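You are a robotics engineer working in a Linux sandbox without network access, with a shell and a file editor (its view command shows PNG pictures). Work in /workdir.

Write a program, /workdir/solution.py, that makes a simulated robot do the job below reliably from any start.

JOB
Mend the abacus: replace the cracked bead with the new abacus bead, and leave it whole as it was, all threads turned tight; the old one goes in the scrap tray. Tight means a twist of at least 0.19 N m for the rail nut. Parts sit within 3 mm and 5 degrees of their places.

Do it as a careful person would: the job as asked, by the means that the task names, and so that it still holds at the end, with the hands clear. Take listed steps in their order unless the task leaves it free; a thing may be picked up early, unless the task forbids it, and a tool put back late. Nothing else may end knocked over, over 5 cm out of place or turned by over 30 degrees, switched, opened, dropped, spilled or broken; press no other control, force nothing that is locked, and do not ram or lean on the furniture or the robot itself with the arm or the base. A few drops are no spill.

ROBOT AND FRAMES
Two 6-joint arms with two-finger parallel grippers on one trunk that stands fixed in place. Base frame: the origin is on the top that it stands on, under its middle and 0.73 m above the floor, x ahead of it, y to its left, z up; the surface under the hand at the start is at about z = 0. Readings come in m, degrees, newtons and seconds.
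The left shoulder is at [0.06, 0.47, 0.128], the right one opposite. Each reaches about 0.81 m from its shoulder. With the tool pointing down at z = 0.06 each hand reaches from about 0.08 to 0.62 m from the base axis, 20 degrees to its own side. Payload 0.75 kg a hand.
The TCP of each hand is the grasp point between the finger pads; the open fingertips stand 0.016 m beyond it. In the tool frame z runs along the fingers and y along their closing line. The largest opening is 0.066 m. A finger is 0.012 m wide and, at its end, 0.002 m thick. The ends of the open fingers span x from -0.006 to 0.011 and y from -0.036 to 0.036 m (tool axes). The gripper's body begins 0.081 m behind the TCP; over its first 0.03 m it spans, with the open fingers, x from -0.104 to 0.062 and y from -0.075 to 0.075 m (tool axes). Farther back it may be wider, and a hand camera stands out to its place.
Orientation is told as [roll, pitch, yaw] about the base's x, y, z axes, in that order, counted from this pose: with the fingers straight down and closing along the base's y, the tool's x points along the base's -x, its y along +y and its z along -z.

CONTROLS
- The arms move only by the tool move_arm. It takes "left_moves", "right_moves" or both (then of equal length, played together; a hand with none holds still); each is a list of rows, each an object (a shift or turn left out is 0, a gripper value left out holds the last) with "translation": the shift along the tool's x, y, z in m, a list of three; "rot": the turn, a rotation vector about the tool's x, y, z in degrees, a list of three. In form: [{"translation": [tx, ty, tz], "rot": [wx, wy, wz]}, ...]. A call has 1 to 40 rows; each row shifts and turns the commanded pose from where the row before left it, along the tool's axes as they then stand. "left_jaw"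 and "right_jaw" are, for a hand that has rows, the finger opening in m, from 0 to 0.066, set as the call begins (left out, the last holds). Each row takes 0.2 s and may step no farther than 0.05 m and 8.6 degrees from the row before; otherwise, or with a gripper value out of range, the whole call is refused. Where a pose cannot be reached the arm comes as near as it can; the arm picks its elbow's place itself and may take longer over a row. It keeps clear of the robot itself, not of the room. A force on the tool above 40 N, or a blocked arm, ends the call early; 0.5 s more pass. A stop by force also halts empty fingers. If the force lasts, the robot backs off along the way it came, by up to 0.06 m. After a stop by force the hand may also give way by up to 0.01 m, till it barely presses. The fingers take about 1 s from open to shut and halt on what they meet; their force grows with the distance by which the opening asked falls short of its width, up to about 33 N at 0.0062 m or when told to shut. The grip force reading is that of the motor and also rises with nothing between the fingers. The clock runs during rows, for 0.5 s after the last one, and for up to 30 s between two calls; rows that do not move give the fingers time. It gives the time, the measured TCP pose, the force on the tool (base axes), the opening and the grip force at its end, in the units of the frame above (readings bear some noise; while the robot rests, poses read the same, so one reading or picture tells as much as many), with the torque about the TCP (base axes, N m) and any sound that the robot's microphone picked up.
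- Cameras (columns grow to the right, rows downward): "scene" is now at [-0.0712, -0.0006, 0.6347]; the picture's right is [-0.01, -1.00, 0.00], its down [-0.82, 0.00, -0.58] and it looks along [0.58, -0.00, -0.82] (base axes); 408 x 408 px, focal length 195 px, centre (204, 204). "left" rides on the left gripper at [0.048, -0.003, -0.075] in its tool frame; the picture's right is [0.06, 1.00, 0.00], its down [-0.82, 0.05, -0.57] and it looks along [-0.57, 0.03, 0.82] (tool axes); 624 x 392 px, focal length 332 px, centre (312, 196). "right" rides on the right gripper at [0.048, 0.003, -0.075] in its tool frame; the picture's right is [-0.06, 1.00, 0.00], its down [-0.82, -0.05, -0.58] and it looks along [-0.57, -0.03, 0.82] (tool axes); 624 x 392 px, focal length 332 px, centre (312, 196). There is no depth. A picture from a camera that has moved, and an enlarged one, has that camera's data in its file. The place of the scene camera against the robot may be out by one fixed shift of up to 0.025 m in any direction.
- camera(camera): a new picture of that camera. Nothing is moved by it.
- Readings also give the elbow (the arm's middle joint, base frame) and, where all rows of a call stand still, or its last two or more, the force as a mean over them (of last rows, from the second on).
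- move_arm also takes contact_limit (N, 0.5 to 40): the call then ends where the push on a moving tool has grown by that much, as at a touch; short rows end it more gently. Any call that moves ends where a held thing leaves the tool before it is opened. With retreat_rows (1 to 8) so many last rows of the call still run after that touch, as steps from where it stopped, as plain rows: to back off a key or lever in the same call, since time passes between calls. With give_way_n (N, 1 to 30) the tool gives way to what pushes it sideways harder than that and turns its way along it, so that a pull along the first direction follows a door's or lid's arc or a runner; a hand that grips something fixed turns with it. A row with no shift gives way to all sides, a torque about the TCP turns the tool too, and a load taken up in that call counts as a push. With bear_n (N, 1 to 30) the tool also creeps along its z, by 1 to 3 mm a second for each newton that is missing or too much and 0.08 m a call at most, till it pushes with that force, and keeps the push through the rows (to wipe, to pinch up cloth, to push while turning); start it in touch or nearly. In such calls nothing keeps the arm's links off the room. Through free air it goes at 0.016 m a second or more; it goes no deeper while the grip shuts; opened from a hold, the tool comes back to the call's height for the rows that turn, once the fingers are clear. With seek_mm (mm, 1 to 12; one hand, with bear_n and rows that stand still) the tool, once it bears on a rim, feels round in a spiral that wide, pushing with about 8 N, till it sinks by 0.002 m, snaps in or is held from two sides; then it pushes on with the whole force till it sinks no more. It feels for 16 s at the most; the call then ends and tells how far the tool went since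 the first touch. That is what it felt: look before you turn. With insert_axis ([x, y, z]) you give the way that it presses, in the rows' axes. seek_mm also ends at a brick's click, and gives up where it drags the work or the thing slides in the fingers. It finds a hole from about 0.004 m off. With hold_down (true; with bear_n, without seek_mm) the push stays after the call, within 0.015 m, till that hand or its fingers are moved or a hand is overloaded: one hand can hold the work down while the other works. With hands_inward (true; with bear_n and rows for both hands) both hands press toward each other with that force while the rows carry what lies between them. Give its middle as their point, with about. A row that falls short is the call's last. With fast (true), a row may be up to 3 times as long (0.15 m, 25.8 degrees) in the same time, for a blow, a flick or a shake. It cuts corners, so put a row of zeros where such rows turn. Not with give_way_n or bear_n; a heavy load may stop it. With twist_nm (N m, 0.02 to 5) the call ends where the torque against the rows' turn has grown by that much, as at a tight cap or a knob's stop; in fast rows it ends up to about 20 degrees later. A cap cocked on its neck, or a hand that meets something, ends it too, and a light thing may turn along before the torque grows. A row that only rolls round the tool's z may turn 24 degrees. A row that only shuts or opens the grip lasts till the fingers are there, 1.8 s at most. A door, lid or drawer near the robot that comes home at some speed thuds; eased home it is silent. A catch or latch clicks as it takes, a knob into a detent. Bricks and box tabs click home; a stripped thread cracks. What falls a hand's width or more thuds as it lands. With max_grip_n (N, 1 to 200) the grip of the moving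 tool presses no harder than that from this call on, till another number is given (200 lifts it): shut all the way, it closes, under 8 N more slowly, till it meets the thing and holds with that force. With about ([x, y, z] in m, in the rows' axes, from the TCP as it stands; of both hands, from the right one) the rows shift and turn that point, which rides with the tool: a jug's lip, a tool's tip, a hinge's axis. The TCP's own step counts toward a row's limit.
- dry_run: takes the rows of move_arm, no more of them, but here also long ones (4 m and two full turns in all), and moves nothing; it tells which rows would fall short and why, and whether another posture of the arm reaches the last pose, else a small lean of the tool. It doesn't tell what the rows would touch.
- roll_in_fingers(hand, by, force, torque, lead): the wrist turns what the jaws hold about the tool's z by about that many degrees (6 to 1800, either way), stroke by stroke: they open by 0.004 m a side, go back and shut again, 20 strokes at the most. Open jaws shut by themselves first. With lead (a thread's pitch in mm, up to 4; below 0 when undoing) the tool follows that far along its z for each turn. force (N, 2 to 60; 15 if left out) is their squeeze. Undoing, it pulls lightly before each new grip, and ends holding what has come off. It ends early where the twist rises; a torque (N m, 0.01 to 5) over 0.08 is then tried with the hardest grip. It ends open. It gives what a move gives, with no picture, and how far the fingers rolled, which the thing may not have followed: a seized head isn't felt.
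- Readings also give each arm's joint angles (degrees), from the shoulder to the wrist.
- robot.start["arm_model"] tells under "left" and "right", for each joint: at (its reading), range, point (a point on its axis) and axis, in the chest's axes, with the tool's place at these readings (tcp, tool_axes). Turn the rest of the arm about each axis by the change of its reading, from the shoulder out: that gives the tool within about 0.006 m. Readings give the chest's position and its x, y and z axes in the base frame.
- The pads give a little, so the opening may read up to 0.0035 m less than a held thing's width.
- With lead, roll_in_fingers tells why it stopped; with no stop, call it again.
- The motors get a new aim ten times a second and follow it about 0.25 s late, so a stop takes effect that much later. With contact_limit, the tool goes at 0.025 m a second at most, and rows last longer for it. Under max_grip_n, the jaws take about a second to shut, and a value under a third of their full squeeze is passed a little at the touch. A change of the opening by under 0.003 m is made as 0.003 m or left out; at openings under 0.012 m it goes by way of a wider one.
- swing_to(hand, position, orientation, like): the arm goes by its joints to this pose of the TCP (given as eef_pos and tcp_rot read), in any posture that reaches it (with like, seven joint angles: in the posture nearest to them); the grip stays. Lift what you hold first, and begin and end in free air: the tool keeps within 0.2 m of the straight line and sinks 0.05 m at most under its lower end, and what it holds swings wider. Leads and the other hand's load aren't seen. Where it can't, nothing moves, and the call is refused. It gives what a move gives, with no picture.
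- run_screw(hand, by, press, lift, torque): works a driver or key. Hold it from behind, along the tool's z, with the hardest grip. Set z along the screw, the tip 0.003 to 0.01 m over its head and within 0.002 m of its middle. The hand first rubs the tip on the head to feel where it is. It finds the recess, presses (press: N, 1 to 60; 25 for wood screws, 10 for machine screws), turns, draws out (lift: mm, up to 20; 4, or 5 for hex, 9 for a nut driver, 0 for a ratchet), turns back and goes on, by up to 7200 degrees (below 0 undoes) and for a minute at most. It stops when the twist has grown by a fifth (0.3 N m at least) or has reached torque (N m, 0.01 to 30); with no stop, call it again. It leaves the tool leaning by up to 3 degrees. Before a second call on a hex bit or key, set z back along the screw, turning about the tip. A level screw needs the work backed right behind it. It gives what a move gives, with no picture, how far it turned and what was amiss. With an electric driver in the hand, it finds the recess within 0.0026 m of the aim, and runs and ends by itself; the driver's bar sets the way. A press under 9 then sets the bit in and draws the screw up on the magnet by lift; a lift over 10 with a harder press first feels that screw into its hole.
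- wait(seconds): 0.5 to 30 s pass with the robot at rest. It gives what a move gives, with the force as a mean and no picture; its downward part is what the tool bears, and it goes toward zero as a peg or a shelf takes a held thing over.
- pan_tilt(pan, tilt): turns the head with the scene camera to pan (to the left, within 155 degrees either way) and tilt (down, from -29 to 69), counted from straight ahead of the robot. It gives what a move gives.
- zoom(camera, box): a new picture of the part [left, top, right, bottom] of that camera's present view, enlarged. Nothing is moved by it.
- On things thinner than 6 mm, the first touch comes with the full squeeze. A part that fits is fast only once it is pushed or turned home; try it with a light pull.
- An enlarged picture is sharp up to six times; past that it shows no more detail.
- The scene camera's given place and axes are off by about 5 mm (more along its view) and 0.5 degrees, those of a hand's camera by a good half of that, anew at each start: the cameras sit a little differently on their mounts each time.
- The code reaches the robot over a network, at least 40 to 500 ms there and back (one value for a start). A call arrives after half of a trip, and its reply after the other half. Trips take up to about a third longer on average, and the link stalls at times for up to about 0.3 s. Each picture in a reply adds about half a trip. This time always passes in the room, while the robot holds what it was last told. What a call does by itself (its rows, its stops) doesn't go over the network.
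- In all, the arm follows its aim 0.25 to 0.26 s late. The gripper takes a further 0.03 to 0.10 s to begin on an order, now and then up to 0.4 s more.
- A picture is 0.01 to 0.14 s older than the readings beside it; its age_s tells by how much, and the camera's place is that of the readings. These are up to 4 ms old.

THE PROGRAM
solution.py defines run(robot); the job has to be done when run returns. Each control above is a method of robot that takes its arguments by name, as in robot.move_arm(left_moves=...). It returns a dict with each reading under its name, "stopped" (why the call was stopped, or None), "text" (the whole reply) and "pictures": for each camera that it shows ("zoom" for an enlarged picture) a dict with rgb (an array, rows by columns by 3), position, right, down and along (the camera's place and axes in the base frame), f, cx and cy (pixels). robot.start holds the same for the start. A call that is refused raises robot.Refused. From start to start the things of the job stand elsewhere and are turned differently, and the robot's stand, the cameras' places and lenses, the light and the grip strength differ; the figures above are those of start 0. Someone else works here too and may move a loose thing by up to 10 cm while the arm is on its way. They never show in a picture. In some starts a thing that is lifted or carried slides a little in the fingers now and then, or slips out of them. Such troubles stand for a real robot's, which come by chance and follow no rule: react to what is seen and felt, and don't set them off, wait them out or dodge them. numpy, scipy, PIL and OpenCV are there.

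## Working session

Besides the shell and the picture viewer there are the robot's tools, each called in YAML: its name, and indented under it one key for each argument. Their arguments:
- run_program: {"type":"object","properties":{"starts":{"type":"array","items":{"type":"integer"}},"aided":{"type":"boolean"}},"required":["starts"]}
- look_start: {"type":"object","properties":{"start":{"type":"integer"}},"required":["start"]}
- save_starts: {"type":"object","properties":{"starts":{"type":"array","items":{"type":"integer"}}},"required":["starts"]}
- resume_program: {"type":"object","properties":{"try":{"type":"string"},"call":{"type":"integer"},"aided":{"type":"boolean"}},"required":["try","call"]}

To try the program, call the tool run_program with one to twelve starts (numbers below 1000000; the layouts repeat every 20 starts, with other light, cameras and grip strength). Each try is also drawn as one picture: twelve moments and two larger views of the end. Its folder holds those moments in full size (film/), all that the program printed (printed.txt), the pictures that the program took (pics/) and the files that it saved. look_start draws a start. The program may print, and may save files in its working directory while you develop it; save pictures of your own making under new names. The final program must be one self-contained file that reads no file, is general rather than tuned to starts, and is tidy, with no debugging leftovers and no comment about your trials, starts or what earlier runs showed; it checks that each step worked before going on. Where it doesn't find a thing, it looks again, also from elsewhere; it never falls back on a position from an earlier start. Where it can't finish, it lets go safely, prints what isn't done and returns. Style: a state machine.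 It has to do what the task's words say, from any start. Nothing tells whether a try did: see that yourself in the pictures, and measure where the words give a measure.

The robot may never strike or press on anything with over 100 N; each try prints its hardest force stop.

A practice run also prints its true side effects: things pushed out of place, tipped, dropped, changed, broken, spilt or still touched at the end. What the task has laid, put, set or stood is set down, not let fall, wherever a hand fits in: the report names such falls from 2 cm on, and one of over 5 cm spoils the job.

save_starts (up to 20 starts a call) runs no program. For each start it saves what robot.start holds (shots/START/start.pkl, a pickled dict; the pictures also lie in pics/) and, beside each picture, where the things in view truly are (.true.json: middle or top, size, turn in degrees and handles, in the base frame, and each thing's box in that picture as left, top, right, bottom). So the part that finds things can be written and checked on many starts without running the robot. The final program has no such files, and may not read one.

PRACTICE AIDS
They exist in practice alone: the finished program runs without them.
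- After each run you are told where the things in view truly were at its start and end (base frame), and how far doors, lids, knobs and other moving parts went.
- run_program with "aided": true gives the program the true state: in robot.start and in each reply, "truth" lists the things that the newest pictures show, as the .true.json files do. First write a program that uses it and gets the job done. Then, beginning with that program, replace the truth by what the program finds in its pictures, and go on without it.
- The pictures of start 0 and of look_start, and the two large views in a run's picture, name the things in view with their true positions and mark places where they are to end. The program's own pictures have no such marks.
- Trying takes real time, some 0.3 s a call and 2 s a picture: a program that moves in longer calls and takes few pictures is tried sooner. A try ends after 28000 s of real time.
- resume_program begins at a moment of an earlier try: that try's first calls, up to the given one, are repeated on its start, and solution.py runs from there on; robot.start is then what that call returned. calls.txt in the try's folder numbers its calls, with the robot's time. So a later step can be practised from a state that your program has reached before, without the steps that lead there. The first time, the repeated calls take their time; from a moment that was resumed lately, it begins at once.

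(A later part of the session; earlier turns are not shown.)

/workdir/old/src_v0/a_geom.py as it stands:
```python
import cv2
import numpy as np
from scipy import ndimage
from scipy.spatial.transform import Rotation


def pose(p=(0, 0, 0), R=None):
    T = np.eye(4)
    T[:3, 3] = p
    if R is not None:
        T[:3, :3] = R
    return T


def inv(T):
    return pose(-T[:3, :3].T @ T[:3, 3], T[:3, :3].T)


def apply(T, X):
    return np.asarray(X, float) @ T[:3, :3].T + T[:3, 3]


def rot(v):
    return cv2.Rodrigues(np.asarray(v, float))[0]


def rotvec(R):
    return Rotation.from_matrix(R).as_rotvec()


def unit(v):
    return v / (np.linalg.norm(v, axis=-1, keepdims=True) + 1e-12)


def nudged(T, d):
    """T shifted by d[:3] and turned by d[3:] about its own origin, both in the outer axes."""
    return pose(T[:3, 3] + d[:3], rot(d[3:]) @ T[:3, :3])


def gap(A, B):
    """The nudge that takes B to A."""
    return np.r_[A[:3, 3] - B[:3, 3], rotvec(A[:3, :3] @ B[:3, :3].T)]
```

run_program:
  starts: [0,4,13,3,9,27]
  aided: true

```text
start 0: the program ran to its end; ended at 264 s after 203 calls; force stops 0; side effects: none; picture: runs/018_start0/film.png
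truly, at the start (base frame, m): abacus bead middle [0.338, 0.168, 0.033], turned -90.0 degrees; abacus bead middle [0.338, 0.134, 0.033], turned -90.0 degrees; abacus bead middle [0.338, 0.1, 0.033], turned -90.0 degrees; abacus bead middle [0.338, 0.066, 0.033], turned -90.0 degrees; abacus bead middle [0.338, 0.032, 0.033], turned -90.0 degrees; abacus beam middle [0.338, 0.1, 0.059], turned -90.0 degrees; abacus bead middle [0.338, 0.168, 0.074], turned -90.0 degrees; abacus bead middle [0.338, 0.168, 0.091], turned -90.0 degrees; abacus bead middle [0.338, 0.168, 0.108], turned -90.0 degrees; abacus bead middle [0.338, 0.168, 0.125], turned -90.0 degrees; abacus bead middle [0.338, 0.134, 0.074], turned -90.0 degrees; abacus bead middle [0.338, 0.134, 0.091], turned -90.0 degrees; abacus bead middle [0.338, 0.134, 0.108], turned -90.0 degrees; abacus bead middle [0.338, 0.134, 0.125], turned -90.0 degrees; abacus bead middle [0.338, 0.1, 0.074], turned -90.0 degrees; abacus bead middle [0.196, -0.002, 0.009], turned 164.0 degrees
truly, at the end (base frame, m): abacus bead middle [0.338, 0.168, 0.033], turned -91.0 degrees; abacus bead middle [0.338, 0.1, 0.033], turned -90.0 degrees; abacus bead middle [0.337, 0.066, 0.033], turned -90.0 degrees; abacus bead middle [0.337, 0.032, 0.033], turned -90.0 degrees; abacus beam middle [0.338, 0.1, 0.059], turned -90.0 degrees; abacus bead middle [0.338, 0.168, 0.125], turned -91.0 degrees; abacus bead middle [0.338, 0.134, 0.125], turned -91.0 degrees; abacus bead middle [0.338, 0.1, 0.074], turned -90.0 degrees; abacus bead middle [0.196, -0.002, 0.009], turned 164.0 degrees; abacus bead middle [0.338, 0.1, 0.108], turned -90.0 degrees; abacus bead middle [0.338, 0.1, 0.125], turned -90.0 degrees; abacus bead middle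 [0.338, 0.066, 0.074], turned -90.0 degrees; abacus bead middle [0.338, 0.066, 0.091], turned -90.0 degrees; abacus bead middle [0.338, 0.066, 0.108], turned -90.0 degrees; abacus bead middle [0.338, 0.066, 0.125], turned -90.0 degrees; abacus bead middle [0.337, 0.032, 0.074], turned -90.0 degrees
The abacus is mended, its nuts are tight, and the cracked bead is in the scrap tray.

start 4: the program ran to its end; ended at 230 s after 170 calls; force stops 0; side effects: none; picture: runs/018_start4/film.png
truly, at the start (base frame, m): abacus bead middle [0.288, 0.068, 0.033], turned -90.0 degrees; abacus bead middle [0.288, 0.034, 0.033], turned -90.0 degrees; abacus beam middle [0.288, 0.0, 0.059], turned -90.0 degrees; abacus bead middle [0.288, 0.068, 0.074], turned -90.0 degrees; abacus bead middle [0.288, 0.068, 0.091], turned -90.0 degrees; abacus bead middle [0.288, 0.068, 0.108], turned -90.0 degrees; abacus bead middle [0.288, 0.068, 0.125], turned -90.0 degrees; abacus bead middle [0.288, 0.034, 0.074], turned -90.0 degrees; abacus bead middle [0.288, 0.034, 0.091], turned -90.0 degrees; abacus bead middle [0.288, 0.034, 0.108], turned -90.0 degrees; abacus bead middle [0.288, 0.034, 0.125], turned -90.0 degrees; abacus bead middle [0.288, 0.0, 0.074], turned -90.0 degrees; abacus bead middle [0.13, -0.023, 0.009], turned -77.0 degrees; abacus bead middle [0.288, 0.0, 0.108], turned -90.0 degrees; abacus bead middle [0.288, 0.0, 0.125], turned -90.0 degrees; abacus bead middle [0.288, -0.034, 0.074], turned -90.0 degrees
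truly, at the end (base frame, m): abacus bead middle [0.287, 0.067, 0.033], turned -90.0 degrees; abacus bead middle [0.288, 0.033, 0.033], turned -90.0 degrees; abacus bead middle [0.288, -0.001, 0.033], turned -90.0 degrees; abacus bead middle [0.288, -0.035, 0.033], turned -90.0 degrees; abacus bead middle [0.288, -0.068, 0.033], turned -90.0 degrees; abacus beam middle [0.288, 0.0, 0.059], turned -90.0 degrees; abacus bead middle [0.287, 0.067, 0.074], turned -90.0 degrees; abacus bead middle [0.287, 0.067, 0.091], turned -90.0 degrees; abacus bead middle [0.288, 0.067, 0.108], turned -90.0 degrees; abacus bead middle [0.288, 0.067, 0.125], turned -90.0 degrees; abacus bead middle [0.287, 0.034, 0.074], turned -90.0 degrees; abacus bead middle [0.287, 0.034, 0.091], turned -90.0 degrees; abacus bead middle [0.287, 0.034, 0.108], turned -90.0 degrees; abacus bead middle [0.287, 0.034, 0.125], turned -90.0 degrees; abacus bead middle [0.288, 0.0, 0.074], turned -90.0 degrees; abacus bead middle [0.13, -0.023, 0.009], turned -77.0 degrees
The abacus is mended, its nuts are tight, and the cracked bead is in the scrap tray.

start 13: the program ran to its end; ended at 229 s after 191 calls; force stops 0; side effects: none; picture: runs/018_start13/film.png
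truly, at the start (base frame, m): abacus beam middle [0.288, 0.15, 0.059], turned -90.0 degrees; abacus bead middle [0.265, -0.086, 0.009], turned -96.0 degrees; abacus bead middle [0.288, 0.116, 0.125], turned -90.0 degrees; abacus rail middle [0.288, 0.15, 0.156], turned -90.0 degrees; rail nut middle [0.288, 0.246, 0.17], turned -90.0 degrees; rail nut middle [0.288, 0.054, 0.17], turned -90.0 degrees; soroban scrap top [0.367, -0.186, 0.004], turned -96.0 degrees; abacus frame middle [0.288, 0.15, 0.091], turned -90.0 degrees; leaflet middle [0.487, 0.451, 0.133], turned -80.0 degrees; scrap tray middle [0.367, -0.186, 0.013], turned -96.0 degrees
truly, at the end (base frame, m): abacus bead middle [0.288, 0.15, 0.033], turned -90.0 degrees; abacus bead middle [0.287, 0.116, 0.033], turned -90.0 degrees; abacus bead middle [0.287, 0.082, 0.033], turned -90.0 degrees; abacus beam middle [0.288, 0.15, 0.059], turned -90.0 degrees; abacus bead middle [0.288, 0.184, 0.091], turned -90.0 degrees; abacus bead middle [0.288, 0.184, 0.108], turned -90.0 degrees; abacus bead middle [0.288, 0.184, 0.125], turned -90.0 degrees; abacus bead middle [0.288, 0.15, 0.074], turned -90.0 degrees; abacus bead middle [0.265, -0.086, 0.009], turned -96.0 degrees; abacus bead middle [0.288, 0.15, 0.108], turned -90.0 degrees; abacus bead middle [0.288, 0.15, 0.125], turned -90.0 degrees; abacus bead middle [0.288, 0.116, 0.074], turned -90.0 degrees; abacus bead middle [0.288, 0.116, 0.091], turned -90.0 degrees; abacus bead middle [0.288, 0.116, 0.108], turned -90.0 degrees; abacus bead middle [0.288, 0.116, 0.125], turned -90.0 degrees; abacus bead middle [0.288, 0.082, 0.074], turned -90.0 degrees
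The abacus is mended, its nuts are tight, and the cracked bead is in the scrap tray.

start 3: the program ran to its end; ended at 248 s after 195 calls; force stops 0; side effects: none; picture: runs/018_start3/film.png
truly, at the start (base frame, m): abacus beam middle [0.188, 0.15, 0.059], turned -90.0 degrees; abacus bead middle [0.264, 0.007, 0.009], turned 92.0 degrees; abacus rail middle [0.188, 0.15, 0.156], turned -90.0 degrees; rail nut middle [0.188, 0.246, 0.17], turned -90.0 degrees; rail nut middle [0.188, 0.054, 0.17], turned -90.0 degrees; soroban scrap top [0.255, -0.092, 0.004], turned 166.0 degrees; leaflet middle [0.51, 0.445, 0.133], turned -84.0 degrees; abacus frame middle [0.188, 0.15, 0.091], turned -90.0 degrees; polish tin middle [0.538, -0.37, 0.013], turned -90.0 degrees
truly, at the end (base frame, m): abacus bead middle [0.188, 0.115, 0.033], turned -90.0 degrees; abacus bead middle [0.188, 0.081, 0.033], turned -90.0 degrees; abacus beam middle [0.188, 0.149, 0.059], turned -90.0 degrees; abacus bead middle [0.264, 0.007, 0.009], turned 92.0 degrees; abacus bead middle [0.188, 0.149, 0.108], turned -90.0 degrees; abacus bead middle [0.188, 0.149, 0.125], turned -90.0 degrees; abacus bead middle [0.188, 0.115, 0.074], turned -90.0 degrees; abacus bead middle [0.188, 0.115, 0.091], turned -90.0 degrees; abacus bead middle [0.188, 0.115, 0.108], turned -90.0 degrees; abacus bead middle [0.188, 0.116, 0.125], turned -90.0 degrees; abacus bead middle [0.188, 0.082, 0.074], turned -90.0 degrees; abacus bead middle [0.188, 0.082, 0.091], turned -90.0 degrees; abacus bead middle [0.188, 0.082, 0.108], turned -90.0 degrees; abacus bead middle [0.188, 0.082, 0.125], turned -90.0 degrees; abacus rail middle [0.188, 0.15, 0.156], turned -90.0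 degrees; rail nut middle [0.188, 0.246, 0.171], turned -57.0 degrees
The abacus is mended, its nuts are tight, and the cracked bead is in the scrap tray.

start 9: the program ran to its end; ended at 298 s after 205 calls; force stops 0; side effects: none; picture: runs/018_start9/film.png
truly, at the start (base frame, m): abacus bead middle [0.288, 0.068, 0.033], turned -90.0 degrees; abacus bead middle [0.288, 0.034, 0.033], turned -90.0 degrees; abacus bead middle [0.288, 0.0, 0.033], turned -90.0 degrees; abacus bead middle [0.288, -0.034, 0.033], turned -90.0 degrees; abacus bead middle [0.288, -0.068, 0.033], turned -90.0 degrees; abacus beam middle [0.288, 0.0, 0.059], turned -90.0 degrees; abacus bead middle [0.288, 0.068, 0.074], turned -90.0 degrees; abacus bead middle [0.288, 0.068, 0.091], turned -90.0 degrees; abacus bead middle [0.288, 0.068, 0.108], turned -90.0 degrees; abacus bead middle [0.288, 0.068, 0.125], turned -90.0 degrees; abacus bead middle [0.288, 0.034, 0.074], turned -90.0 degrees; abacus bead middle [0.288, 0.034, 0.091], turned -90.0 degrees; abacus bead middle [0.288, 0.034, 0.108], turned -90.0 degrees; abacus bead middle [0.288, 0.034, 0.125], turned -90.0 degrees; abacus bead middle [0.288, 0.0, 0.074], turned -90.0 degrees; abacus bead middle [0.37, -0.146, 0.009], turned 126.0 degrees
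truly, at the end (base frame, m): abacus bead middle [0.288, 0.067, 0.033], turned -90.0 degrees; abacus bead middle [0.288, 0.033, 0.033], turned -90.0 degrees; abacus bead middle [0.288, -0.001, 0.033], turned -90.0 degrees; abacus bead middle [0.288, -0.035, 0.033], turned -90.0 degrees; abacus bead middle [0.288, -0.069, 0.033], turned -90.0 degrees; abacus beam middle [0.288, -0.001, 0.059], turned -90.0 degrees; abacus bead middle [0.288, 0.067, 0.074], turned -90.0 degrees; abacus bead middle [0.288, 0.067, 0.091], turned -90.0 degrees; abacus bead middle [0.288, 0.067, 0.108], turned -90.0 degrees; abacus bead middle [0.288, 0.067, 0.125], turned -90.0 degrees; abacus bead middle [0.288, 0.033, 0.074], turned -90.0 degrees; abacus bead middle [0.288, 0.033, 0.091], turned -90.0 degrees; abacus bead middle [0.288, 0.033, 0.108], turned -90.0 degrees; abacus bead middle [0.288, 0.033, 0.125], turned -90.0 degrees; abacus bead middle [0.288, -0.001, 0.074], turned -90.0 degrees; abacus bead middle [0.37, -0.146, 0.009], turned 126.0 degrees
The abacus is mended, its nuts are tight, and the cracked bead is in the scrap tray.

start 27: the program ran to its end; ended at 253 s after 192 calls; force stops 0; side effects: none; picture: runs/018_start27/film.png
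truly, at the start (base frame, m): abacus bead middle [0.338, 0.168, 0.033], turned -90.0 degrees; abacus bead middle [0.338, 0.134, 0.033], turned -90.0 degrees; abacus bead middle [0.338, 0.1, 0.033], turned -90.0 degrees; abacus bead middle [0.338, 0.066, 0.033], turned -90.0 degrees; abacus bead middle [0.338, 0.032, 0.033], turned -90.0 degrees; abacus beam middle [0.338, 0.1, 0.059], turned -90.0 degrees; abacus bead middle [0.338, 0.168, 0.074], turned -90.0 degrees; abacus bead middle [0.338, 0.168, 0.091], turned -90.0 degrees; abacus bead middle [0.338, 0.168, 0.108], turned -90.0 degrees; abacus bead middle [0.338, 0.168, 0.125], turned -90.0 degrees; abacus bead middle [0.338, 0.134, 0.074], turned -90.0 degrees; abacus bead middle [0.338, 0.134, 0.091], turned -90.0 degrees; abacus bead middle [0.338, 0.134, 0.108], turned -90.0 degrees; abacus bead middle [0.338, 0.134, 0.125], turned -90.0 degrees; abacus bead middle [0.338, 0.1, 0.074], turned -90.0 degrees; abacus bead middle [0.434, -0.113, 0.009], turned -146.0 degrees
truly, at the end (base frame, m): abacus bead middle [0.338, 0.1, 0.033], turned -90.0 degrees; abacus bead middle [0.338, 0.066, 0.033], turned -90.0 degrees; abacus bead middle [0.338, 0.032, 0.033], turned -90.0 degrees; abacus beam middle [0.338, 0.1, 0.059], turned -90.0 degrees; abacus bead middle [0.338, 0.168, 0.125], turned -90.0 degrees; abacus bead middle [0.338, 0.134, 0.125], turned -90.0 degrees; abacus bead middle [0.338, 0.1, 0.074], turned -90.0 degrees; abacus bead middle [0.434, -0.113, 0.009], turned -146.0 degrees; abacus bead middle [0.338, 0.1, 0.108], turned -90.0 degrees; abacus bead middle [0.338, 0.1, 0.125], turned -90.0 degrees; abacus bead middle [0.338, 0.066, 0.074], turned -90.0 degrees; abacus bead middle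 [0.338, 0.066, 0.091], turned -90.0 degrees; abacus bead middle [0.338, 0.066, 0.108], turned -90.0 degrees; abacus bead middle [0.338, 0.066, 0.125], turned -90.0 degrees; abacus bead middle [0.338, 0.032, 0.074], turned -90.0 degrees; abacus bead middle [0.338, 0.032, 0.091], turned -90.0 degrees
The abacus is mended, its nuts are tight, and the cracked bead is in the scrap tray.
```

```bash
cd /workdir; for s in 0 4 13 3 9 27; do echo "== $s"; grep "CURVE\|STOP" runs/018_start$s/log.txt | grep -v "CURVE rise\|twist at" | sed -E 's/^ *[0-9.]+ //; s/CURVE //; s/\(([0-9.]+),[-0-9.]+\)/(\1)/g; s/:(-?)0\./:\1./g' | awk '/^free/{printf "f%s ", substr($4,index($4,":")+1,4); next} {print}' | sed -E 's/^(f[^ ]* A) .*(( [^ ]+){6})$/\1\2/' | cut -c1-190; done; grep -h "CURVE B" runs/018_start4/log.txt | head -1 | cut -c1-330
```

```text
== 0
f-.02 A 131:-.09(1.7) 143:-.10(1.8) 155:-.14(1.9) 167:-.20(0.5) 179:-.33(0.8) 190:-.50(1.5)
again 5:-.50(0.7) 11:-.40(1.6) 18:-.21(1.8) 24:-.15(3.3) 29:-.28(4.3) 35:-.38(5.5)
f-.05    STOP stopped in row 8 (left hand): the torque grew by the amount asked; the commanded pose is now the measured one w 0.0238
B 55:.01 [-0.09  0.3  -0.07] stopped in row 8 (left hand): the torque grew by the amount asked; the commanded pose is now the measured one time_s: 105.6 left_eef_pos: [0.3339, 0.1947, 0.187]
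  opened [-0.02 -0.   -0.1 ]
undo 3:.21(0.3) 7:.14(0.1) 12:-.02(0.1) 15:.06(0.2) 19:.31(0.2) 23:.21(0.2) 27:.16(0.3) 31:.16(0.3) 35:.10(0.3) 39:.12(0.3) 44:.07(0.3) 48:.07(0.3)
f-.05 A 119:-.05(1.5) 132:-.11(2.2) 144:-.15(2.4) 155:-.22(2.2) 167:-.36(2.4) 179:-.56(2.4)
undo 4:.05(0.3) 8:.01(0.4) 12:.03(0.1) 16:.06(0.1) 20:.01(2.0) 24:.03(1.3) 28:.02(1.1) 32:.04(0.8) 36:.07(0.8) 40:.03(1.0) 44:.05(1.0) 48:.05(1.5)
f-.04    STOP stopped in row 4 (left hand): the torque grew by the amount asked; the commanded pose is now the measured one w 0.0229
B 27:.16 [-0.29 -0.51 -0.23] stopped in row 4 (left hand): the torque grew by the amount asked; the commanded pose is now the measured one time_s: 229.1 left_eef_pos: [0.3363, 0.0042, 0.1871
  opened [-1.07  0.89  1.9 ]
again 5:-.21(0.0) 12:-.01(0.2) 18:-.25(0.8) 23:-.29(0.6) 29:-.43(0.5) 35:-.48(0.5) 41:-.59(0.9)
== 4
f-.03 A 119:-.07(1.2) 131:-.08(1.1) 143:-.12(1.0) 155:-.33(1.0) 167:-.43(0.9) 178:-.59(1.0)
again 5:-.35(0.1) 11:-.31(0.3) 17:-.19(0.3) 23:-.03(0.4) 29:-.21(0.5) 34:-.58(0.5)
   STOP stopped in row 3 (right hand): the held thing left the tool; the commanded pose is now the measured one w 0.0
f-.03 A 119:-.05(2.1) 131:-.11(2.1) 143:-.10(2.2) 155:-.18(2.2) 167:-.37(2.1) 178:-.51(2.8)
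undo 3:.14(0.1) 7:.09(0.2) 12:.05(0.5) 15:.28(0.6) 19:.37(0.7) 23:.33(0.8) 27:.27(0.7) 31:.22(0.5) 36:.17(0.7) 40:.13(0.7) 44:.14(0.8) 47:.07(0.9)
f-.04    STOP stopped in row 12 (left hand): the torque grew by the amount asked; the commanded pose is now the measured one w 0.0243
B 86:.16 [ 0.55 -1.22 -0.12] stopped in row 12 (left hand): the torque grew by the amount asked; the commanded pose is now the measured one time_s: 195.2 left_eef_pos: [0.2826, 0.0978, 0.186
  opened [ 0.36 -0.81 -0.12]
again 5:-.07(0.6) 11:-.17(1.4) 17:-.28(1.4) 23:-.32(1.3) 29:-.40(1.3) 34:-.45(1.5) 40:-.40(2.6) 47:-.07(4.3) 53:-.14(5.3)
== 13
f-.03 A 131:-.07(2.5) 143:-.08(3.0) 155:-.15(3.4) 167:-.21(3.7) 178:-.29(3.0) 191:-.46(2.5)
again 5:-.46(0.2) 11:-.37(0.6) 17:-.18(1.8) 23:-.22(2.6) 29:-.35(3.9) 35:-.44(4.7) 41:-.36(5.9)
f-.06    STOP stopped in row 8 (left hand): the torque grew by the amount asked; the commanded pose is now the measured one w 0.024
B 56:.18 [ 0.58  0.23 -0.28] stopped in row 8 (left hand): the torque grew by the amount asked; the commanded pose is now the measured one time_s: 89.5 left_eef_pos: [0.2957, 0.2527, 0.1835]
  opened [ 0.07  0.89 -0.12]
undo 3:.20(0.5) 8:.17(0.6) 12:-.03(0.7) 16:.09(0.9) 19:.27(0.7) 24:.22(0.7) 28:.20(0.7) 32:.14(0.8) 36:.14(0.9) 40:.09(0.8) 44:.11(0.9) 48:.09(0.9)
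f-.04 A 119:-.09(1.8) 131:-.09(2.1) 143:-.08(2.2) 155:-.25(2.3) 167:-.40(1.8) 178:-.49(2.0)
undo 4:.12(0.5) 8:-.10(0.0) 11:.10(0.1) 15:.35(0.2) 19:.46(0.3) 23:.36(0.3) 27:.30(0.3) 31:.27(0.3) 35:.18(0.3) 39:.15(0.3) 43:.12(0.3) 47:.09(0.3)
f.02(    STOP stopped in row 12 (left hand): the torque grew by the amount asked; the commanded pose is now the measured one w 0.0234
B 83:.09 [-0.64  1.2   0.03] stopped in row 12 (left hand): the torque grew by the amount asked; the commanded pose is now the measured one time_s: 200.2 left_eef_pos: [0.2967, 0.0594, 0.187
  opened [-1.02  0.59 -0.  ]
again 5:-.20(0.5) 11:-.01(0.8) 17:-.18(0.9) 23:-.38(0.8) 28:-.43(0.9) 34:-.52(1.0)
== 3
f-.02 A 120:-.05(0.6) 131:-.09(0.6) 143:-.12(0.5) 155:-.24(0.7) 167:-.41(0.7) 179:-.53(1.3)
again 5:-.35(0.2) 12:-.25(0.3) 18:-.03(0.5) 24:-.11(1.5) 30:-.24(1.5) 35:-.48(1.1) 41:-.50(1.8) 47:-.46(3.1) 54:-.03(3.9) 60:-.19(5.3)
f.01(    STOP stopped in row 10 (left hand): the torque grew by the amount asked; the commanded pose is now the measured one w 0.0226
B 70:.27 [ 0.11 -0.22 -0.17] stopped in row 10 (left hand): the torque grew by the amount asked; the commanded pose is now the measured one time_s: 95.2 left_eef_pos: [0.1967, 0.2483, 0.1835
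  opened [ 0.23 -0.53 -0.14]
undo 3:.23(0.1) 7:.21(0.1) 11:.18(0.2) 15:.11(0.2) 19:.14(0.3) 24:.06(0.3) 27:.12(0.4) 31:.05(0.4) 36:.02(0.4) 39:.08(0.5) 43:.06(0.8) 48:.08(0.8)
f-.01 A 167:-.45(2.1) 179:-.34(0.7) 191:-.02(0.4) 203:-.30(0.7) 215:-.32(2.2) 227:-.11(7.3)
undo 3:.24(1.0) 7:.25(0.8) 12:.08(1.0) 16:.08(1.4) 19:.21(1.6) 23:.24(1.6) 27:.40(1.5) 31:.36(1.5) 35:.32(1.4) 39:.26(1.4) 43:.22(1.4) 47:.12(1.1)
f-.05    STOP stopped in row 11 (left hand): the torque grew by the amount asked; the commanded pose is now the measured one w 0.0244
B 78:.26 [-0.01 -0.03 -0.2 ] stopped in row 11 (left hand): the torque grew by the amount asked; the commanded pose is now the measured one time_s: 218.5 left_eef_pos: [0.1945, 0.0528, 0.184
  opened [ 0.42 -0.72 -0.19]
again 6:-.08(0.3) 11:-.31(0.5) 17:-.37(0.5) 23:-.45(0.7) 29:-.55(0.9)
== 9
f-.03 A 119:-.05(0.5) 131:-.09(0.5) 143:-.12(0.5) 155:-.23(0.5) 167:-.42(0.4) 179:-.57(0.5)
again 5:-.32(0.7) 11:-.25(1.0) 17:-.16(1.3) 24:.02(1.2) 29:-.32(1.5) 34:-.60(1.4)
f-.03    STOP stopped in row 9 (right hand): the torque grew by the amount asked; the commanded pose is now the measured one w 0.0227
B 63:.26 [-0.78  0.49  0.33] stopped in row 9 (right hand): the torque grew by the amount asked; the commanded pose is now the measured one time_s: 122.8 left_eef_pos: [0.248, 0.421, 0.3178]
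  opened [-1.08 -0.71  0.26]
undo 4:.22(0.1) 8:.18(0.2) 12:.12(0.3) 16:.13(0.4) 20:.05(0.4) 24:.11(0.5) 28:.07(0.6) 32:.04(0.7) 36:.07(0.8) 40:.02(0.9) 44:.05(1.1) 48:.07(1.1)
f-.02 A 119:-.06(2.8) 131:-.12(3.0) 143:-.11(3.0) 155:-.22(3.0) 167:-.39(2.6) 178:-.52(3.0)
undo 3:.02(0.2) 7:.06(0.9) 11:.17(1.3) 15:.31(1.3) 19:.45(1.2) 23:.40(1.1) 27:.34(1.2) 31:.30(1.2) 35:.20(1.3) 39:.17(1.4) 43:.13(1.4) 47:.13(1.4)
f-.04    STOP stopped in row 11 (left hand): the torque grew by the amount asked; the commanded pose is now the measured one w 0.0232
B 81:.05 [-0.98  0.99  0.02] stopped in row 11 (left hand): the torque grew by the amount asked; the commanded pose is now the measured one time_s: 262.0 left_eef_pos: [0.2836, 0.0935, 0.187
  opened [-0.47  1.38  0.07]
again 5:-.00(0.5) 12:-.09(1.2) 17:-.22(1.5) 23:-.38(1.4) 29:-.42(1.4) 35:-.46(1.8) 41:-.46(2.9) 47:-.25(4.1) 54:-.12(5.4)
== 27
f-.04 A 131:-.08(0.1) 143:-.13(0.1) 155:-.28(0.2) 167:-.16(0.5) 179:-.32(0.9) 191:-.48(1.5)
again 5:-.47(0.4) 11:-.43(1.4) 17:-.06(1.3) 23:-.20(2.3) 29:-.26(3.8) 35:-.42(5.0)
f-.03    STOP stopped in row 8 (left hand): the torque grew by the amount asked; the commanded pose is now the measured one w 0.0238
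B 57:.08 [ 0.2  -0.11 -0.18] stopped in row 8 (left hand): the torque grew by the amount asked; the commanded pose is now the measured one time_s: 99.1 left_eef_pos: [0.338, 0.1966, 0.1871] 
  opened [ 0.3  -0.21 -0.18]
undo 3:.19(0.0) 7:.11(0.1) 11:.07(0.4) 15:.06(0.2) 19:.27(0.3) 23:.27(0.3) 27:.21(0.4) 31:.07(0.5) 35:.16(0.6) 39:.10(0.6) 43:.08(0.7) 47:.09(0.7)
f-.05 A 119:-.04(1.6) 132:-.10(1.8) 143:-.15(1.9) 155:-.21(1.9) 167:-.30(1.9) 179:-.60(2.1)
   STOP stopped in row 1 (left hand): the held thing left the tool; the commanded pose is now the measured one w 0.0
f-.02    STOP stopped in row 10 (left hand): the torque grew by the amount asked; the commanded pose is now the measured one w 0.0227
B 69:.30 [-1.62  1.23 -0.11] stopped in row 10 (left hand): the torque grew by the amount asked; the commanded pose is now the measured one time_s: 219.6 left_eef_pos: [0.3362, 0.0061, 0.188
  opened [-2.12  0.83 -0.1 ]
again 5:-.10(0.5) 12:-.00(0.3) 17:-.31(0.4) 23:-.39(0.5) 29:-.48(0.4) 34:-.55(0.6)
 195.2 CURVE B 86:0.16 [ 0.55 -1.22 -0.12] stopped in row 12 (left hand): the torque grew by the amount asked; the commanded pose is now the measured one time_s: 195.2 left_eef_pos: [0.2826, 0.0978, 0.1861] left_tcp_rot: [-3.1, 3.3, -4.9] left_force: [-0.3, 0.2, 0.7] left_moment: [0.01, 0.01, -0.16] left_width: 0.0243 left_gripp
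```

```bash
cd /workdir && ls && ls src && wc -l src/* && cat build.sh && cat src/a_geom.py src/c_arm.py
```

```text
__pycache__
build.sh
lg.sh
mont.py
old
pics
runs
shots
solution.py
src
st.sh
start0
tmp
a_geom.py
b_vision.py
c_arm.py
d_room.py
e_eyes.py
f_plan.py
g_job.py
x_dry.py
x_insert.py
x_tight.py
z_debug.py
    66 src/a_geom.py
   361 src/b_vision.py
   380 src/c_arm.py
   114 src/d_room.py
   302 src/e_eyes.py
   126 src/f_plan.py
   562 src/g_job.py
    15 src/x_dry.py
   124 src/x_insert.py
    61 src/x_tight.py
    90 src/z_debug.py
  2201 total
#!/bin/sh
# ./build.sh            -> final program;  ./build.sh src/z_debug.py [more] -> with logging
cd /workdir; cat src/[a-g]_*.py "$@" > solution.py; python3 -m py_compile solution.py
import cv2
import numpy as np
from scipy import ndimage
from scipy.spatial.transform import Rotation

# ---------------------------------------------------------------- poses
UP = np.array([0, 0, 1.])


def pose(p=(0, 0, 0), R=None):
    T = np.eye(4)
    T[:3, 3] = p
    if R is not None:
        T[:3, :3] = R
    return T


def inv(T):
    return pose(-T[:3, :3].T @ T[:3, 3], T[:3, :3].T)


def apply(T, X):
    return np.asarray(X, float) @ T[:3, :3].T + T[:3, 3]


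def rot(v):
    return cv2.Rodrigues(np.asarray(v, float))[0]


def rotvec(R):
    return Rotation.from_matrix(R).as_rotvec()


def unit(v):
    return v / (np.linalg.norm(v, axis=-1, keepdims=True) + 1e-12)


def nudged(T, d):
    """T shifted by d[:3] and turned by d[3:] about its own origin, both in the outer axes."""
    return pose(T[:3, 3] + d[:3], rot(d[3:]) @ T[:3, :3])


def gap(A, B):
    """The nudge that takes B to A."""
    return np.r_[A[:3, 3] - B[:3, 3], rotvec(A[:3, :3] @ B[:3, :3].T)]


def level(xy, yaw=0, z=0):
    return pose((xy[0], xy[1], z), rot(UP * yaw))


def raised(T, height):
    return pose(UP * height) @ T


def heading(T):
    return np.arctan2(-T[..., 0, 1], T[..., 1, 1])


def wrap(angle):
    return (angle + np.pi) % (2 * np.pi) - np.pi


def angle_between(A, B):
    """The angle between the z axes of two poses."""
    return np.arccos(np.clip(A[:3, 2] @ B[:3, 2], -1, 1))


# ---------------------------------------------------------------- arms
HANDS = ('left', 'right')
JOINTS = [0, 1, 3, 4, 5, 6]
DOWN = np.diag([-1., 1, -1])
FRICTION = np.radians([.25, .58, .52, .19, .17, .35])      # how far a joint trails its aim, either way
SLIP = np.radians([.13, .2, .18, .07, .08, .12])           # how unevenly a joint makes a small step
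STRETCH = .592                                             # the farthest that the wrist is sent from the shoulder
SWING = np.radians(75)                                     # the farthest that an arm is swung toward the trunk
TWIST = np.radians(155)                                    # the farthest that the wrist is rolled either way
WIDE, FULL_GRIP = .066, 200
PAD_X = .002                                               # how far the middle of the pads lies off the wrist's axis


class Stopped(Exception):
    """A move ended early, or the hand no longer holds its load."""


def grasp_pose(p, yaw, pitch=0):
    """Fingers down at p; the camera looks toward `yaw`, and `pitch` swings the fingertips that way."""
    return pose(p, rot(UP * yaw) @ rot((0, -pitch, 0)) @ DOWN)


class Chain:
    """The joints of one arm."""

    def __init__(self, model, chest):
        self.axes = unit(np.array(model['axis'])[JOINTS])
        self.points = np.array(model['point'])[JOINTS] + chest
        self.zero = np.radians(model['at'])[JOINTS]
        U, _, V = np.linalg.svd(np.array(model['tool_axes']).T)
        self.tool = pose(model['tcp'] + chest, U @ V)
        self.shoulder = self.points[1]
        self.wrist = apply(inv(self.tool), self.points[4])
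        self.upper, self.fore = np.linalg.norm(self.points[[1, 4]] - self.points[2], axis=1)

    def forward(self, q):
        """The tool's pose, its rates by joint, and the joints' places."""
        T, axes, points = np.eye(4), [], []
        for axis, point, angle in zip(self.axes, self.points, q - self.zero):
            axes.append(T[:3, :3] @ axis)
            points.append(apply(T, point))
            R = rot(axis * angle)
            T = T @ pose(point - R @ point, R)
        T = T @ self.tool
        return T, np.c_[np.cross(axes, T[:3, 3] - points), axes].T, np.array(points)

    def levers(self, q):
        """How far out from the shoulder and from the elbow the wrist's weight hangs."""
        points = self.forward(q)[2]
        out = np.hypot(*(points[[4, 2]] - self.shoulder)[:, :2].T)
        return np.array([0, out[0], out[0] - out[1], 0, 0, 0])

    def solve(self, T, q, forward=None):
        for _ in range(40):
            now, J = (forward or self.forward)(q)[:2]
            miss = gap(T, now)
            if np.abs(miss).max() < 2e-6:
                break
            change = np.linalg.solve(J.T @ J + 1e-6 * np.eye(6), J.T @ miss)
            q = q + change / max(1, np.abs(change).max() / .3)
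        return q

    def azimuth(self, p):
        return np.arctan2(p[..., 1] - self.shoulder[1], p[..., 0] - self.shoulder[0])

    def wrist_at(self, T):
        return T[..., :3, :3] @ self.wrist + T[..., :3, 3]

    def elbow_at(self, T):
        out = self.wrist_at(T) - self.shoulder
        length = np.linalg.norm(out, axis=-1, keepdims=True)
        along = (length ** 2 + self.upper ** 2 - self.fore ** 2) / (2 * length)
        over = unit(np.cross(np.cross(out, UP), out))
        return self.shoulder + out * along / length + over * np.sqrt(np.maximum(self.upper ** 2 - along ** 2, 0))

    def wrist_angles(self, T):
        """How far the forearm is rolled, the wrist is bent and the hand is rolled at a tool pose."""
        wrist = self.wrist_at(T)
        forearm = unit(wrist - self.elbow_at(T))
        hinge = unit(np.cross(forearm, T[..., :3, 2]))
        x, y = ((hinge * T[..., :3, k]).sum(-1) for k in (0, 1))
        level_hinge = unit(np.cross(UP, wrist - self.shoulder))
        return np.arccos((hinge * level_hinge).sum(-1)), np.arccos((forearm * T[..., :3, 2]).sum(-1)), np.arctan2(-x, y)

    def roll_at(self, T):
        return self.wrist_angles(T)[2]


class Belief:
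    """A Kalman filter for where the abacus stands and for how each hand truly lies against its readings.

    Per arm it holds six joint offsets, the give of shoulder and elbow under weight, and a rest that fades as the arm moves."""
    REST = np.array([.0012] * 3 + [.004] * 3)

    def __init__(self):
        arm = np.r_[np.radians([2, 1.5, 1.5, 3.5, 2, 3.5]), .03, .03, self.REST]
        self.x = np.zeros(31)
        self.P = np.diag(np.r_[.015, .015, .03, arm, arm] ** 2)

    @property
    def abacus(self):
        return level(self.x[:2], self.x[2])

    def jolt(self):
        """The frame has been touched, so it may have shifted in its stand."""
        self.P[:3, :3] += np.diag([.0006, .0006, .004]) ** 2

    @staticmethod
    def share_of(arm):
        return 3 + 14 * HANDS.index(arm.hand) + np.arange(14)

    def true(self, arm, q):
        """The true pose of the tool at the read joints q, its rates by joint and its rates by state."""
        x, levers = self.x[self.share_of(arm)], arm.chain.levers(q)
        T, J, _ = arm.chain.forward(q + x[:6] + levers * np.r_[0, x[6:8], 0, 0, 0])
        H = np.zeros((6, len(self.x)))
        H[:, self.share_of(arm)] = np.c_[J, (J * levers)[:, 1:3], np.eye(6)]
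        return nudged(T, x[8:]), J, H

    def against_abacus(self, arm):
        """The rates by state of the tool's pose against the abacus, in the axes of the abacus."""
        T, _, H = self.true(arm, arm.q)
        H[:2, :2] = -np.eye(2)
        H[:, 2] = -np.r_[np.cross(UP, T[:3, 3] - self.abacus[:3, 3]), UP]
        return np.kron(np.eye(2), self.abacus[:3, :3].T) @ H

    def doubt(self, H):
        return np.sqrt(np.diag(H @ self.P @ H.T))

    def fade(self, arm, travel):
        keep, rest = np.exp(-travel / 1.2), self.share_of(arm)[8:]
        self.x[rest] *= keep
        self.P[rest] *= keep
        self.P[:, rest] *= keep
        self.P[rest, rest] += (1 - keep ** 2) * self.REST ** 2

    def learn(self, H, miss, noise):
        gain = self.P @ H.T @ np.linalg.inv(H @ self.P @ H.T + noise)
        self.x += gain @ miss
        self.P -= gain @ H @ self.P
        self.P = (self.P + self.P.T) / 2


class Arm:
    """Moves one hand to true poses, making up for the sag and the friction of its joints."""

    def __init__(self, robot, hand, belief):
        self.robot, self.hand, self.belief = robot, hand, belief
        self.side = 1 if hand == 'left' else -1
        self.chain = Chain(robot.start['arm_model'][hand], np.array(robot.start['chest position']))
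        self.q, self.bias = self.chain.zero, np.zeros(6)
        self.load, self.hold = None, np.eye(4)      # the part in the fingers, and its pose in the tool's axes
        self.read(robot.start)
        self.lose_aim()
        self.mount = self.told_mount = inv(self.chain.forward(self.q)[0]) @ Picture(robot.start['pictures'][hand]).told
        belief.learn(self.true(self.q)[2][:3], np.zeros(3), np.eye(3) * .006 ** 2)

    # readings
    def locate(self, T, near):
        q = self.chain.solve(T, near)
        self.belief.fade(self, np.linalg.norm((q - self.q) * (1, 1, 1, 1, 1, .3)))
        self.q = q

    def read(self, reply):
        R = Rotation.from_euler('xyz', reply[self.hand + '_tcp_rot'], degrees=True).as_matrix() @ DOWN
        self.locate(pose(reply[self.hand + '_eef_pos'], R), np.radians(reply[self.hand + '_joint angles'])[JOINTS])
        self.width, self.twist = reply[self.hand + '_width'], reply[self.hand + '_moment'] @ R[:, 2]
        return reply

    def picture(self):
        pic = Picture(self.robot.camera(camera=self.hand)['pictures'][self.hand])
        self.locate(pic.told @ inv(self.told_mount), self.q)
        pic.hide_fingers(self.mount, self.width)
        return pic

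    def true(self, q):
        return self.belief.true(self, q)

    @property
    def T(self):
        return self.true(self.q)[0]

    @property
    def eye(self):
        return self.T @ self.mount

    @property
    def tip(self):
        """The point of the tool whose place counts: the underside of the load, or the spot between the pads."""
        return self.hold[:3, 3] if self.load else UP * .009

    @property
    def crosswise(self):
        """Whether the pads hold the load by its faces or edges rather than by its girth."""
        return abs(self.hold[1, 2]) > .15

    def grips(self, part):
        return (.01 if self.crosswise else part.width - .007) < self.width < part.width + .003

    def miss(self, T):
        """How far the tip and the tool's turn are from what T asks, and the rates of that by joint."""
        now, J, _ = self.true(self.q)
        J = np.r_[J[:3] + np.cross(J[3:].T, now[:3, :3] @ self.tip).T, J[3:]]
        return np.r_[apply(T, self.tip) - apply(now, self.tip), gap(T, now)[3:]], J

    # reach
    def overreach(self, T):
        """The level shift that would bring the wrist within the arm's length and within its swing."""
        wrist = self.chain.wrist_at(T)
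        out = wrist - self.chain.shoulder
        flat = out * (1, 1, 0)
        length, radius = (np.linalg.norm(v, axis=-1, keepdims=True) for v in (out, flat))
        swing = -self.side * self.chain.azimuth(wrist)[..., None] - self.belief.x[self.belief.share_of(self)[0]]
        return self.side * np.cross(UP, flat) * np.maximum(swing - SWING, 0) - flat / radius * np.maximum(length - STRETCH, 0)

    def reaches(self, T):
        """Whether the arm takes up a tool pose as it is, with its joints well inside their ranges."""
        forearm, bend, roll = self.chain.wrist_angles(T)
        roomy = np.linalg.norm(self.chain.wrist_at(T) - self.chain.shoulder, axis=-1) > .2
        return (np.linalg.norm(self.overreach(T), axis=-1) < .001) & roomy & (forearm < 1.2) & (bend > .4) & (bend < 2.05) & (np.abs(roll) < TWIST)

    def within_reach(self, T):
        """T, leant about the tip as far as the arm's reach asks."""
        for _ in range(30):
            shift, tip = self.overreach(T), apply(T, self.tip)
            if np.linalg.norm(shift) < 5e-5 or T[2, 2] > -.6:
                break
            lever = self.chain.wrist_at(T) - tip
            R = rot(np.cross(lever, shift) / max(lever @ lever, 2 * np.linalg.norm(shift)))
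            T = pose(tip - R @ tip, R) @ T
        return T

    # the aim of the joints, which they trail by their sag and their slack
    def sag(self, q):
        return self.bias + np.radians([0, .6, -.5, 0, 0, 0]) + np.radians([0, -3.6, 0, 0, 0, 0]) * self.chain.levers(q)

    def rebias(self, way):
        """After a move in free air; `way` is the direction in which each joint last moved, or 0."""
        lag = self.aim - self.q - self.sag(self.q)
        self.slack = np.where(way == 0, np.clip(lag, -FRICTION, FRICTION), way * FRICTION)
        self.bias = np.clip(self.bias + lag - self.slack, -.02, .02)

    def lose_aim(self):
        self.aim, self.slack = self.q, np.clip(-self.sag(self.q), -FRICTION, FRICTION)

    def set_aim(self):
        """Tell the robot the aim outright; only in free air."""
        self.bias = np.zeros(6)
        aim = self.q + self.sag(self.q)
        T = self.chain.forward(aim)[0]
        angles = Rotation.from_matrix(T[:3, :3] @ DOWN).as_euler('xyz', degrees=True)
        try:
            self.read(self.robot.swing_to(hand=self.hand, position=T[:3, 3].tolist(), orientation=angles.tolist(),
                                          like=np.insert(np.degrees(aim), 2, 0).tolist()))
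        except self.robot.Refused:
            return
        self.aim = aim
        self.rebias(np.zeros(6))

    def rows(self, aims):
        poses, rows = [self.chain.forward(q)[0] for q in [self.aim] + aims], []
        for a, b in zip(poses, poses[1:]):
            d = gap(inv(a) @ b, np.eye(4))
            n = int(max(np.linalg.norm(d[:3]) / .045, np.linalg.norm(d[3:]) / .145)) + 1
            rows += [{'translation': (rot(-d[3:] * k / n) @ d[:3] / n).tolist(), 'rot': np.degrees(d[3:] / n).tolist()} for k in range(n)]
        return rows

    def play(self, rows, aim, jaw=None, **options):
        if jaw is not None:
            options[self.hand + '_jaw'] = float(min(jaw, WIDE))
        self.aim = aim
        for k in range(0, len(rows), 40):
            reason = self.read(self.robot.move_arm(**{self.hand + '_moves': rows[k:k + 40]}, **options))['stopped']
            if reason:
                self.lose_aim()
                raise Stopped(reason)
        if self.load and self.width < self.load.width / 3:
            raise Stopped('the fingers are empty')

    # moves
    def open(self, jaw):
        self.play([{}], self.aim, jaw, max_grip_n=FULL_GRIP)

    def shut(self, force=FULL_GRIP):
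        """Shut the fingers, with each joint's aim amid its slack, where the joint stands firmest."""
        aim, self.slack = self.aim - self.slack, np.zeros(6)
        self.play(self.rows([aim]) + [{}] * 4, aim, 0, max_grip_n=force)

    def roll_to(self, yaw):
        """Turn the wrist alone, within its range, till the camera looks toward `yaw`."""
        now = self.chain.roll_at(self.T)
        angle = now - wrap(now + yaw - heading(self.T))
        n = int(abs(angle) / np.radians(23.9)) + 1
        T, J, _ = self.chain.forward(self.aim)
        change = np.eye(6)[5] * angle * np.sign(J[3:, 5] @ T[:3, 2])
        self.slack[5] = np.sign(change[5]) * FRICTION[5]
        self.play([{'rot': [0, 0, float(np.degrees(angle) / n)]}] * n, self.aim + change)

    def wring(self, torque):
        """Turn what lies between the fingers on its thread; True if it held against this torque. The hand ends open."""
        lag = self.aim - self.q
        reason = self.read(self.robot.roll_in_fingers(hand=self.hand, by=360, force=20, torque=torque, lead=1))['stopped'] or ''
        self.aim = self.q + lag
        return 'rose to the torque' in reason

    def follow(self, poses, jaw=None, free=True):
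        """Pass through true poses that lie close together; `free` tells that nothing holds the hand back."""
        start, q, slack, aims = self.q, self.q, self.slack, []
        for T in poses:
            before, q = q, self.chain.solve(self.within_reach(T), q, self.true)
            slack = np.clip(slack + 6 * (q - before), -FRICTION, FRICTION)
            aims.append(q + self.sag(q) + slack)
        self.slack = slack
        self.play(self.rows(aims), aims[-1], jaw)
        if free:
            self.rebias(np.sign(slack) * (np.abs(slack) == FRICTION) * (np.abs(self.q - start) > .001))

    def line(self, T, pace=.01, jaw=None, free=True):
        """Go straight to T, at most `pace` in a row."""
        now = self.T
        d = gap(T, now)
        n = int(max(np.linalg.norm(d[:3]) / pace, np.linalg.norm(d[3:]) / .1)) + 1
        self.follow([nudged(now, d * (k + 1) / n) for k in range(n)], jaw, free)

    def route(self, end, height):
        """Poses that lead up from here, across at the given height with little lean, and down to `end`."""
        ends = []
        for T in (self.T, end):
            yaw = self.chain.azimuth(self.chain.wrist_at(T)) + self.chain.roll_at(T)
            ends.append(np.r_[T[:3, 3], yaw, rotvec(rot(-UP * yaw) @ T[:3, :3] @ DOWN)])
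        sides, way = [], []
        for e in ends:
            top = np.r_[e[:2], max(e[2], height), e[3], e[4:] / max(1, np.linalg.norm(e[4:]) / .36)]
            sides.append([e] + [np.r_[(e + top)[:3] / 2, e[3:]]] * bool((top - e)[4:].any()) + [top])
        corners = sides[0] + sides[1][::-1]
        for a, b in zip(corners, corners[1:]):
            n = int(max(np.linalg.norm((b - a)[:3]) / .03, np.linalg.norm((b - a)[3:]) / .13) + .99)
            way += [a + (b - a) * (k + 1) / n for k in range(n)] + [b] * min(n, 2)
        return [self.within_reach(pose(w[:3], rot(UP * w[3]) @ rot(w[4:]) @ DOWN)) for w in way[:-1] or ends[1:]]

    def settle(self, T, across=.001, height=.0015, tilt=.02, turn=.02, tries=6):
        """In free air, step those joints that bring the tool within the given bounds of T most surely."""
        T, bounds, bias = self.within_reach(T), np.array([across, across, height, tilt, tilt, turn]), self.bias
        for k in range(tries + 1):
            miss, J = self.miss(T)
            miss, J = miss / bounds, J / bounds[:, None]
            if max(np.hypot(*miss[:2]), abs(miss[2]), np.hypot(*miss[3:5]), abs(miss[5])) <= 1:
                return True
            if k == tries or np.abs(self.bias - bias).max() > .016:
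                return False
            options = []
            for pick in range(1, 64):
                use = (pick >> np.arange(6)) & 1
                change = np.linalg.solve((J * use).T @ (J * use) + 300 * np.eye(6), (J * use).T @ miss)
                risk = use * SLIP * np.where(change * self.slack > 0, .6, 1)
                options.append((((miss - J @ change) ** 2).sum() + ((J * risk) ** 2).sum(), change * use))
            change = min(options, key=lambda option: option[0])[1]
            way, before = np.sign(change), self.q
            aim = self.aim + change + way * np.maximum(.8 * (FRICTION - way * self.slack), .1 * FRICTION)
            self.play(self.rows([aim]), aim)
            self.rebias(way * ((self.q - before) * way > np.minimum(.3 * np.abs(change), .001)))

    def slide_in(self, T):
        """Work a load that rests on a tip toward T, in small steps mostly of the wrist; True once it has sunk below T."""
        pushes = 0
        for _ in range(12):
            miss, J = self.miss(self.within_reach(T))
            if miss[2] > .003:
                return True
            off = np.hypot(*miss[:2])
            push = pushes < 5 and (off < .0012 or miss[2] < 0)
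            pushes += push
            shift, A = np.r_[unit(miss[:2]) * min(.0025, 1.5 * off), -.001 * push], np.r_[J[:3], .03 * J[3:]]
            change = np.linalg.solve(A.T @ A + np.diag([.003, .03, .03, .0003, .0003, .003]), J[:3].T @ shift)
            change *= np.linalg.norm(shift) / (np.linalg.norm(J[:3] @ change) + 1e-9)
            change[5] += (miss[5] - J[5] @ change) / J[5, 5]
            self.play(self.rows([self.aim + change]), self.aim + change)
        return False
```

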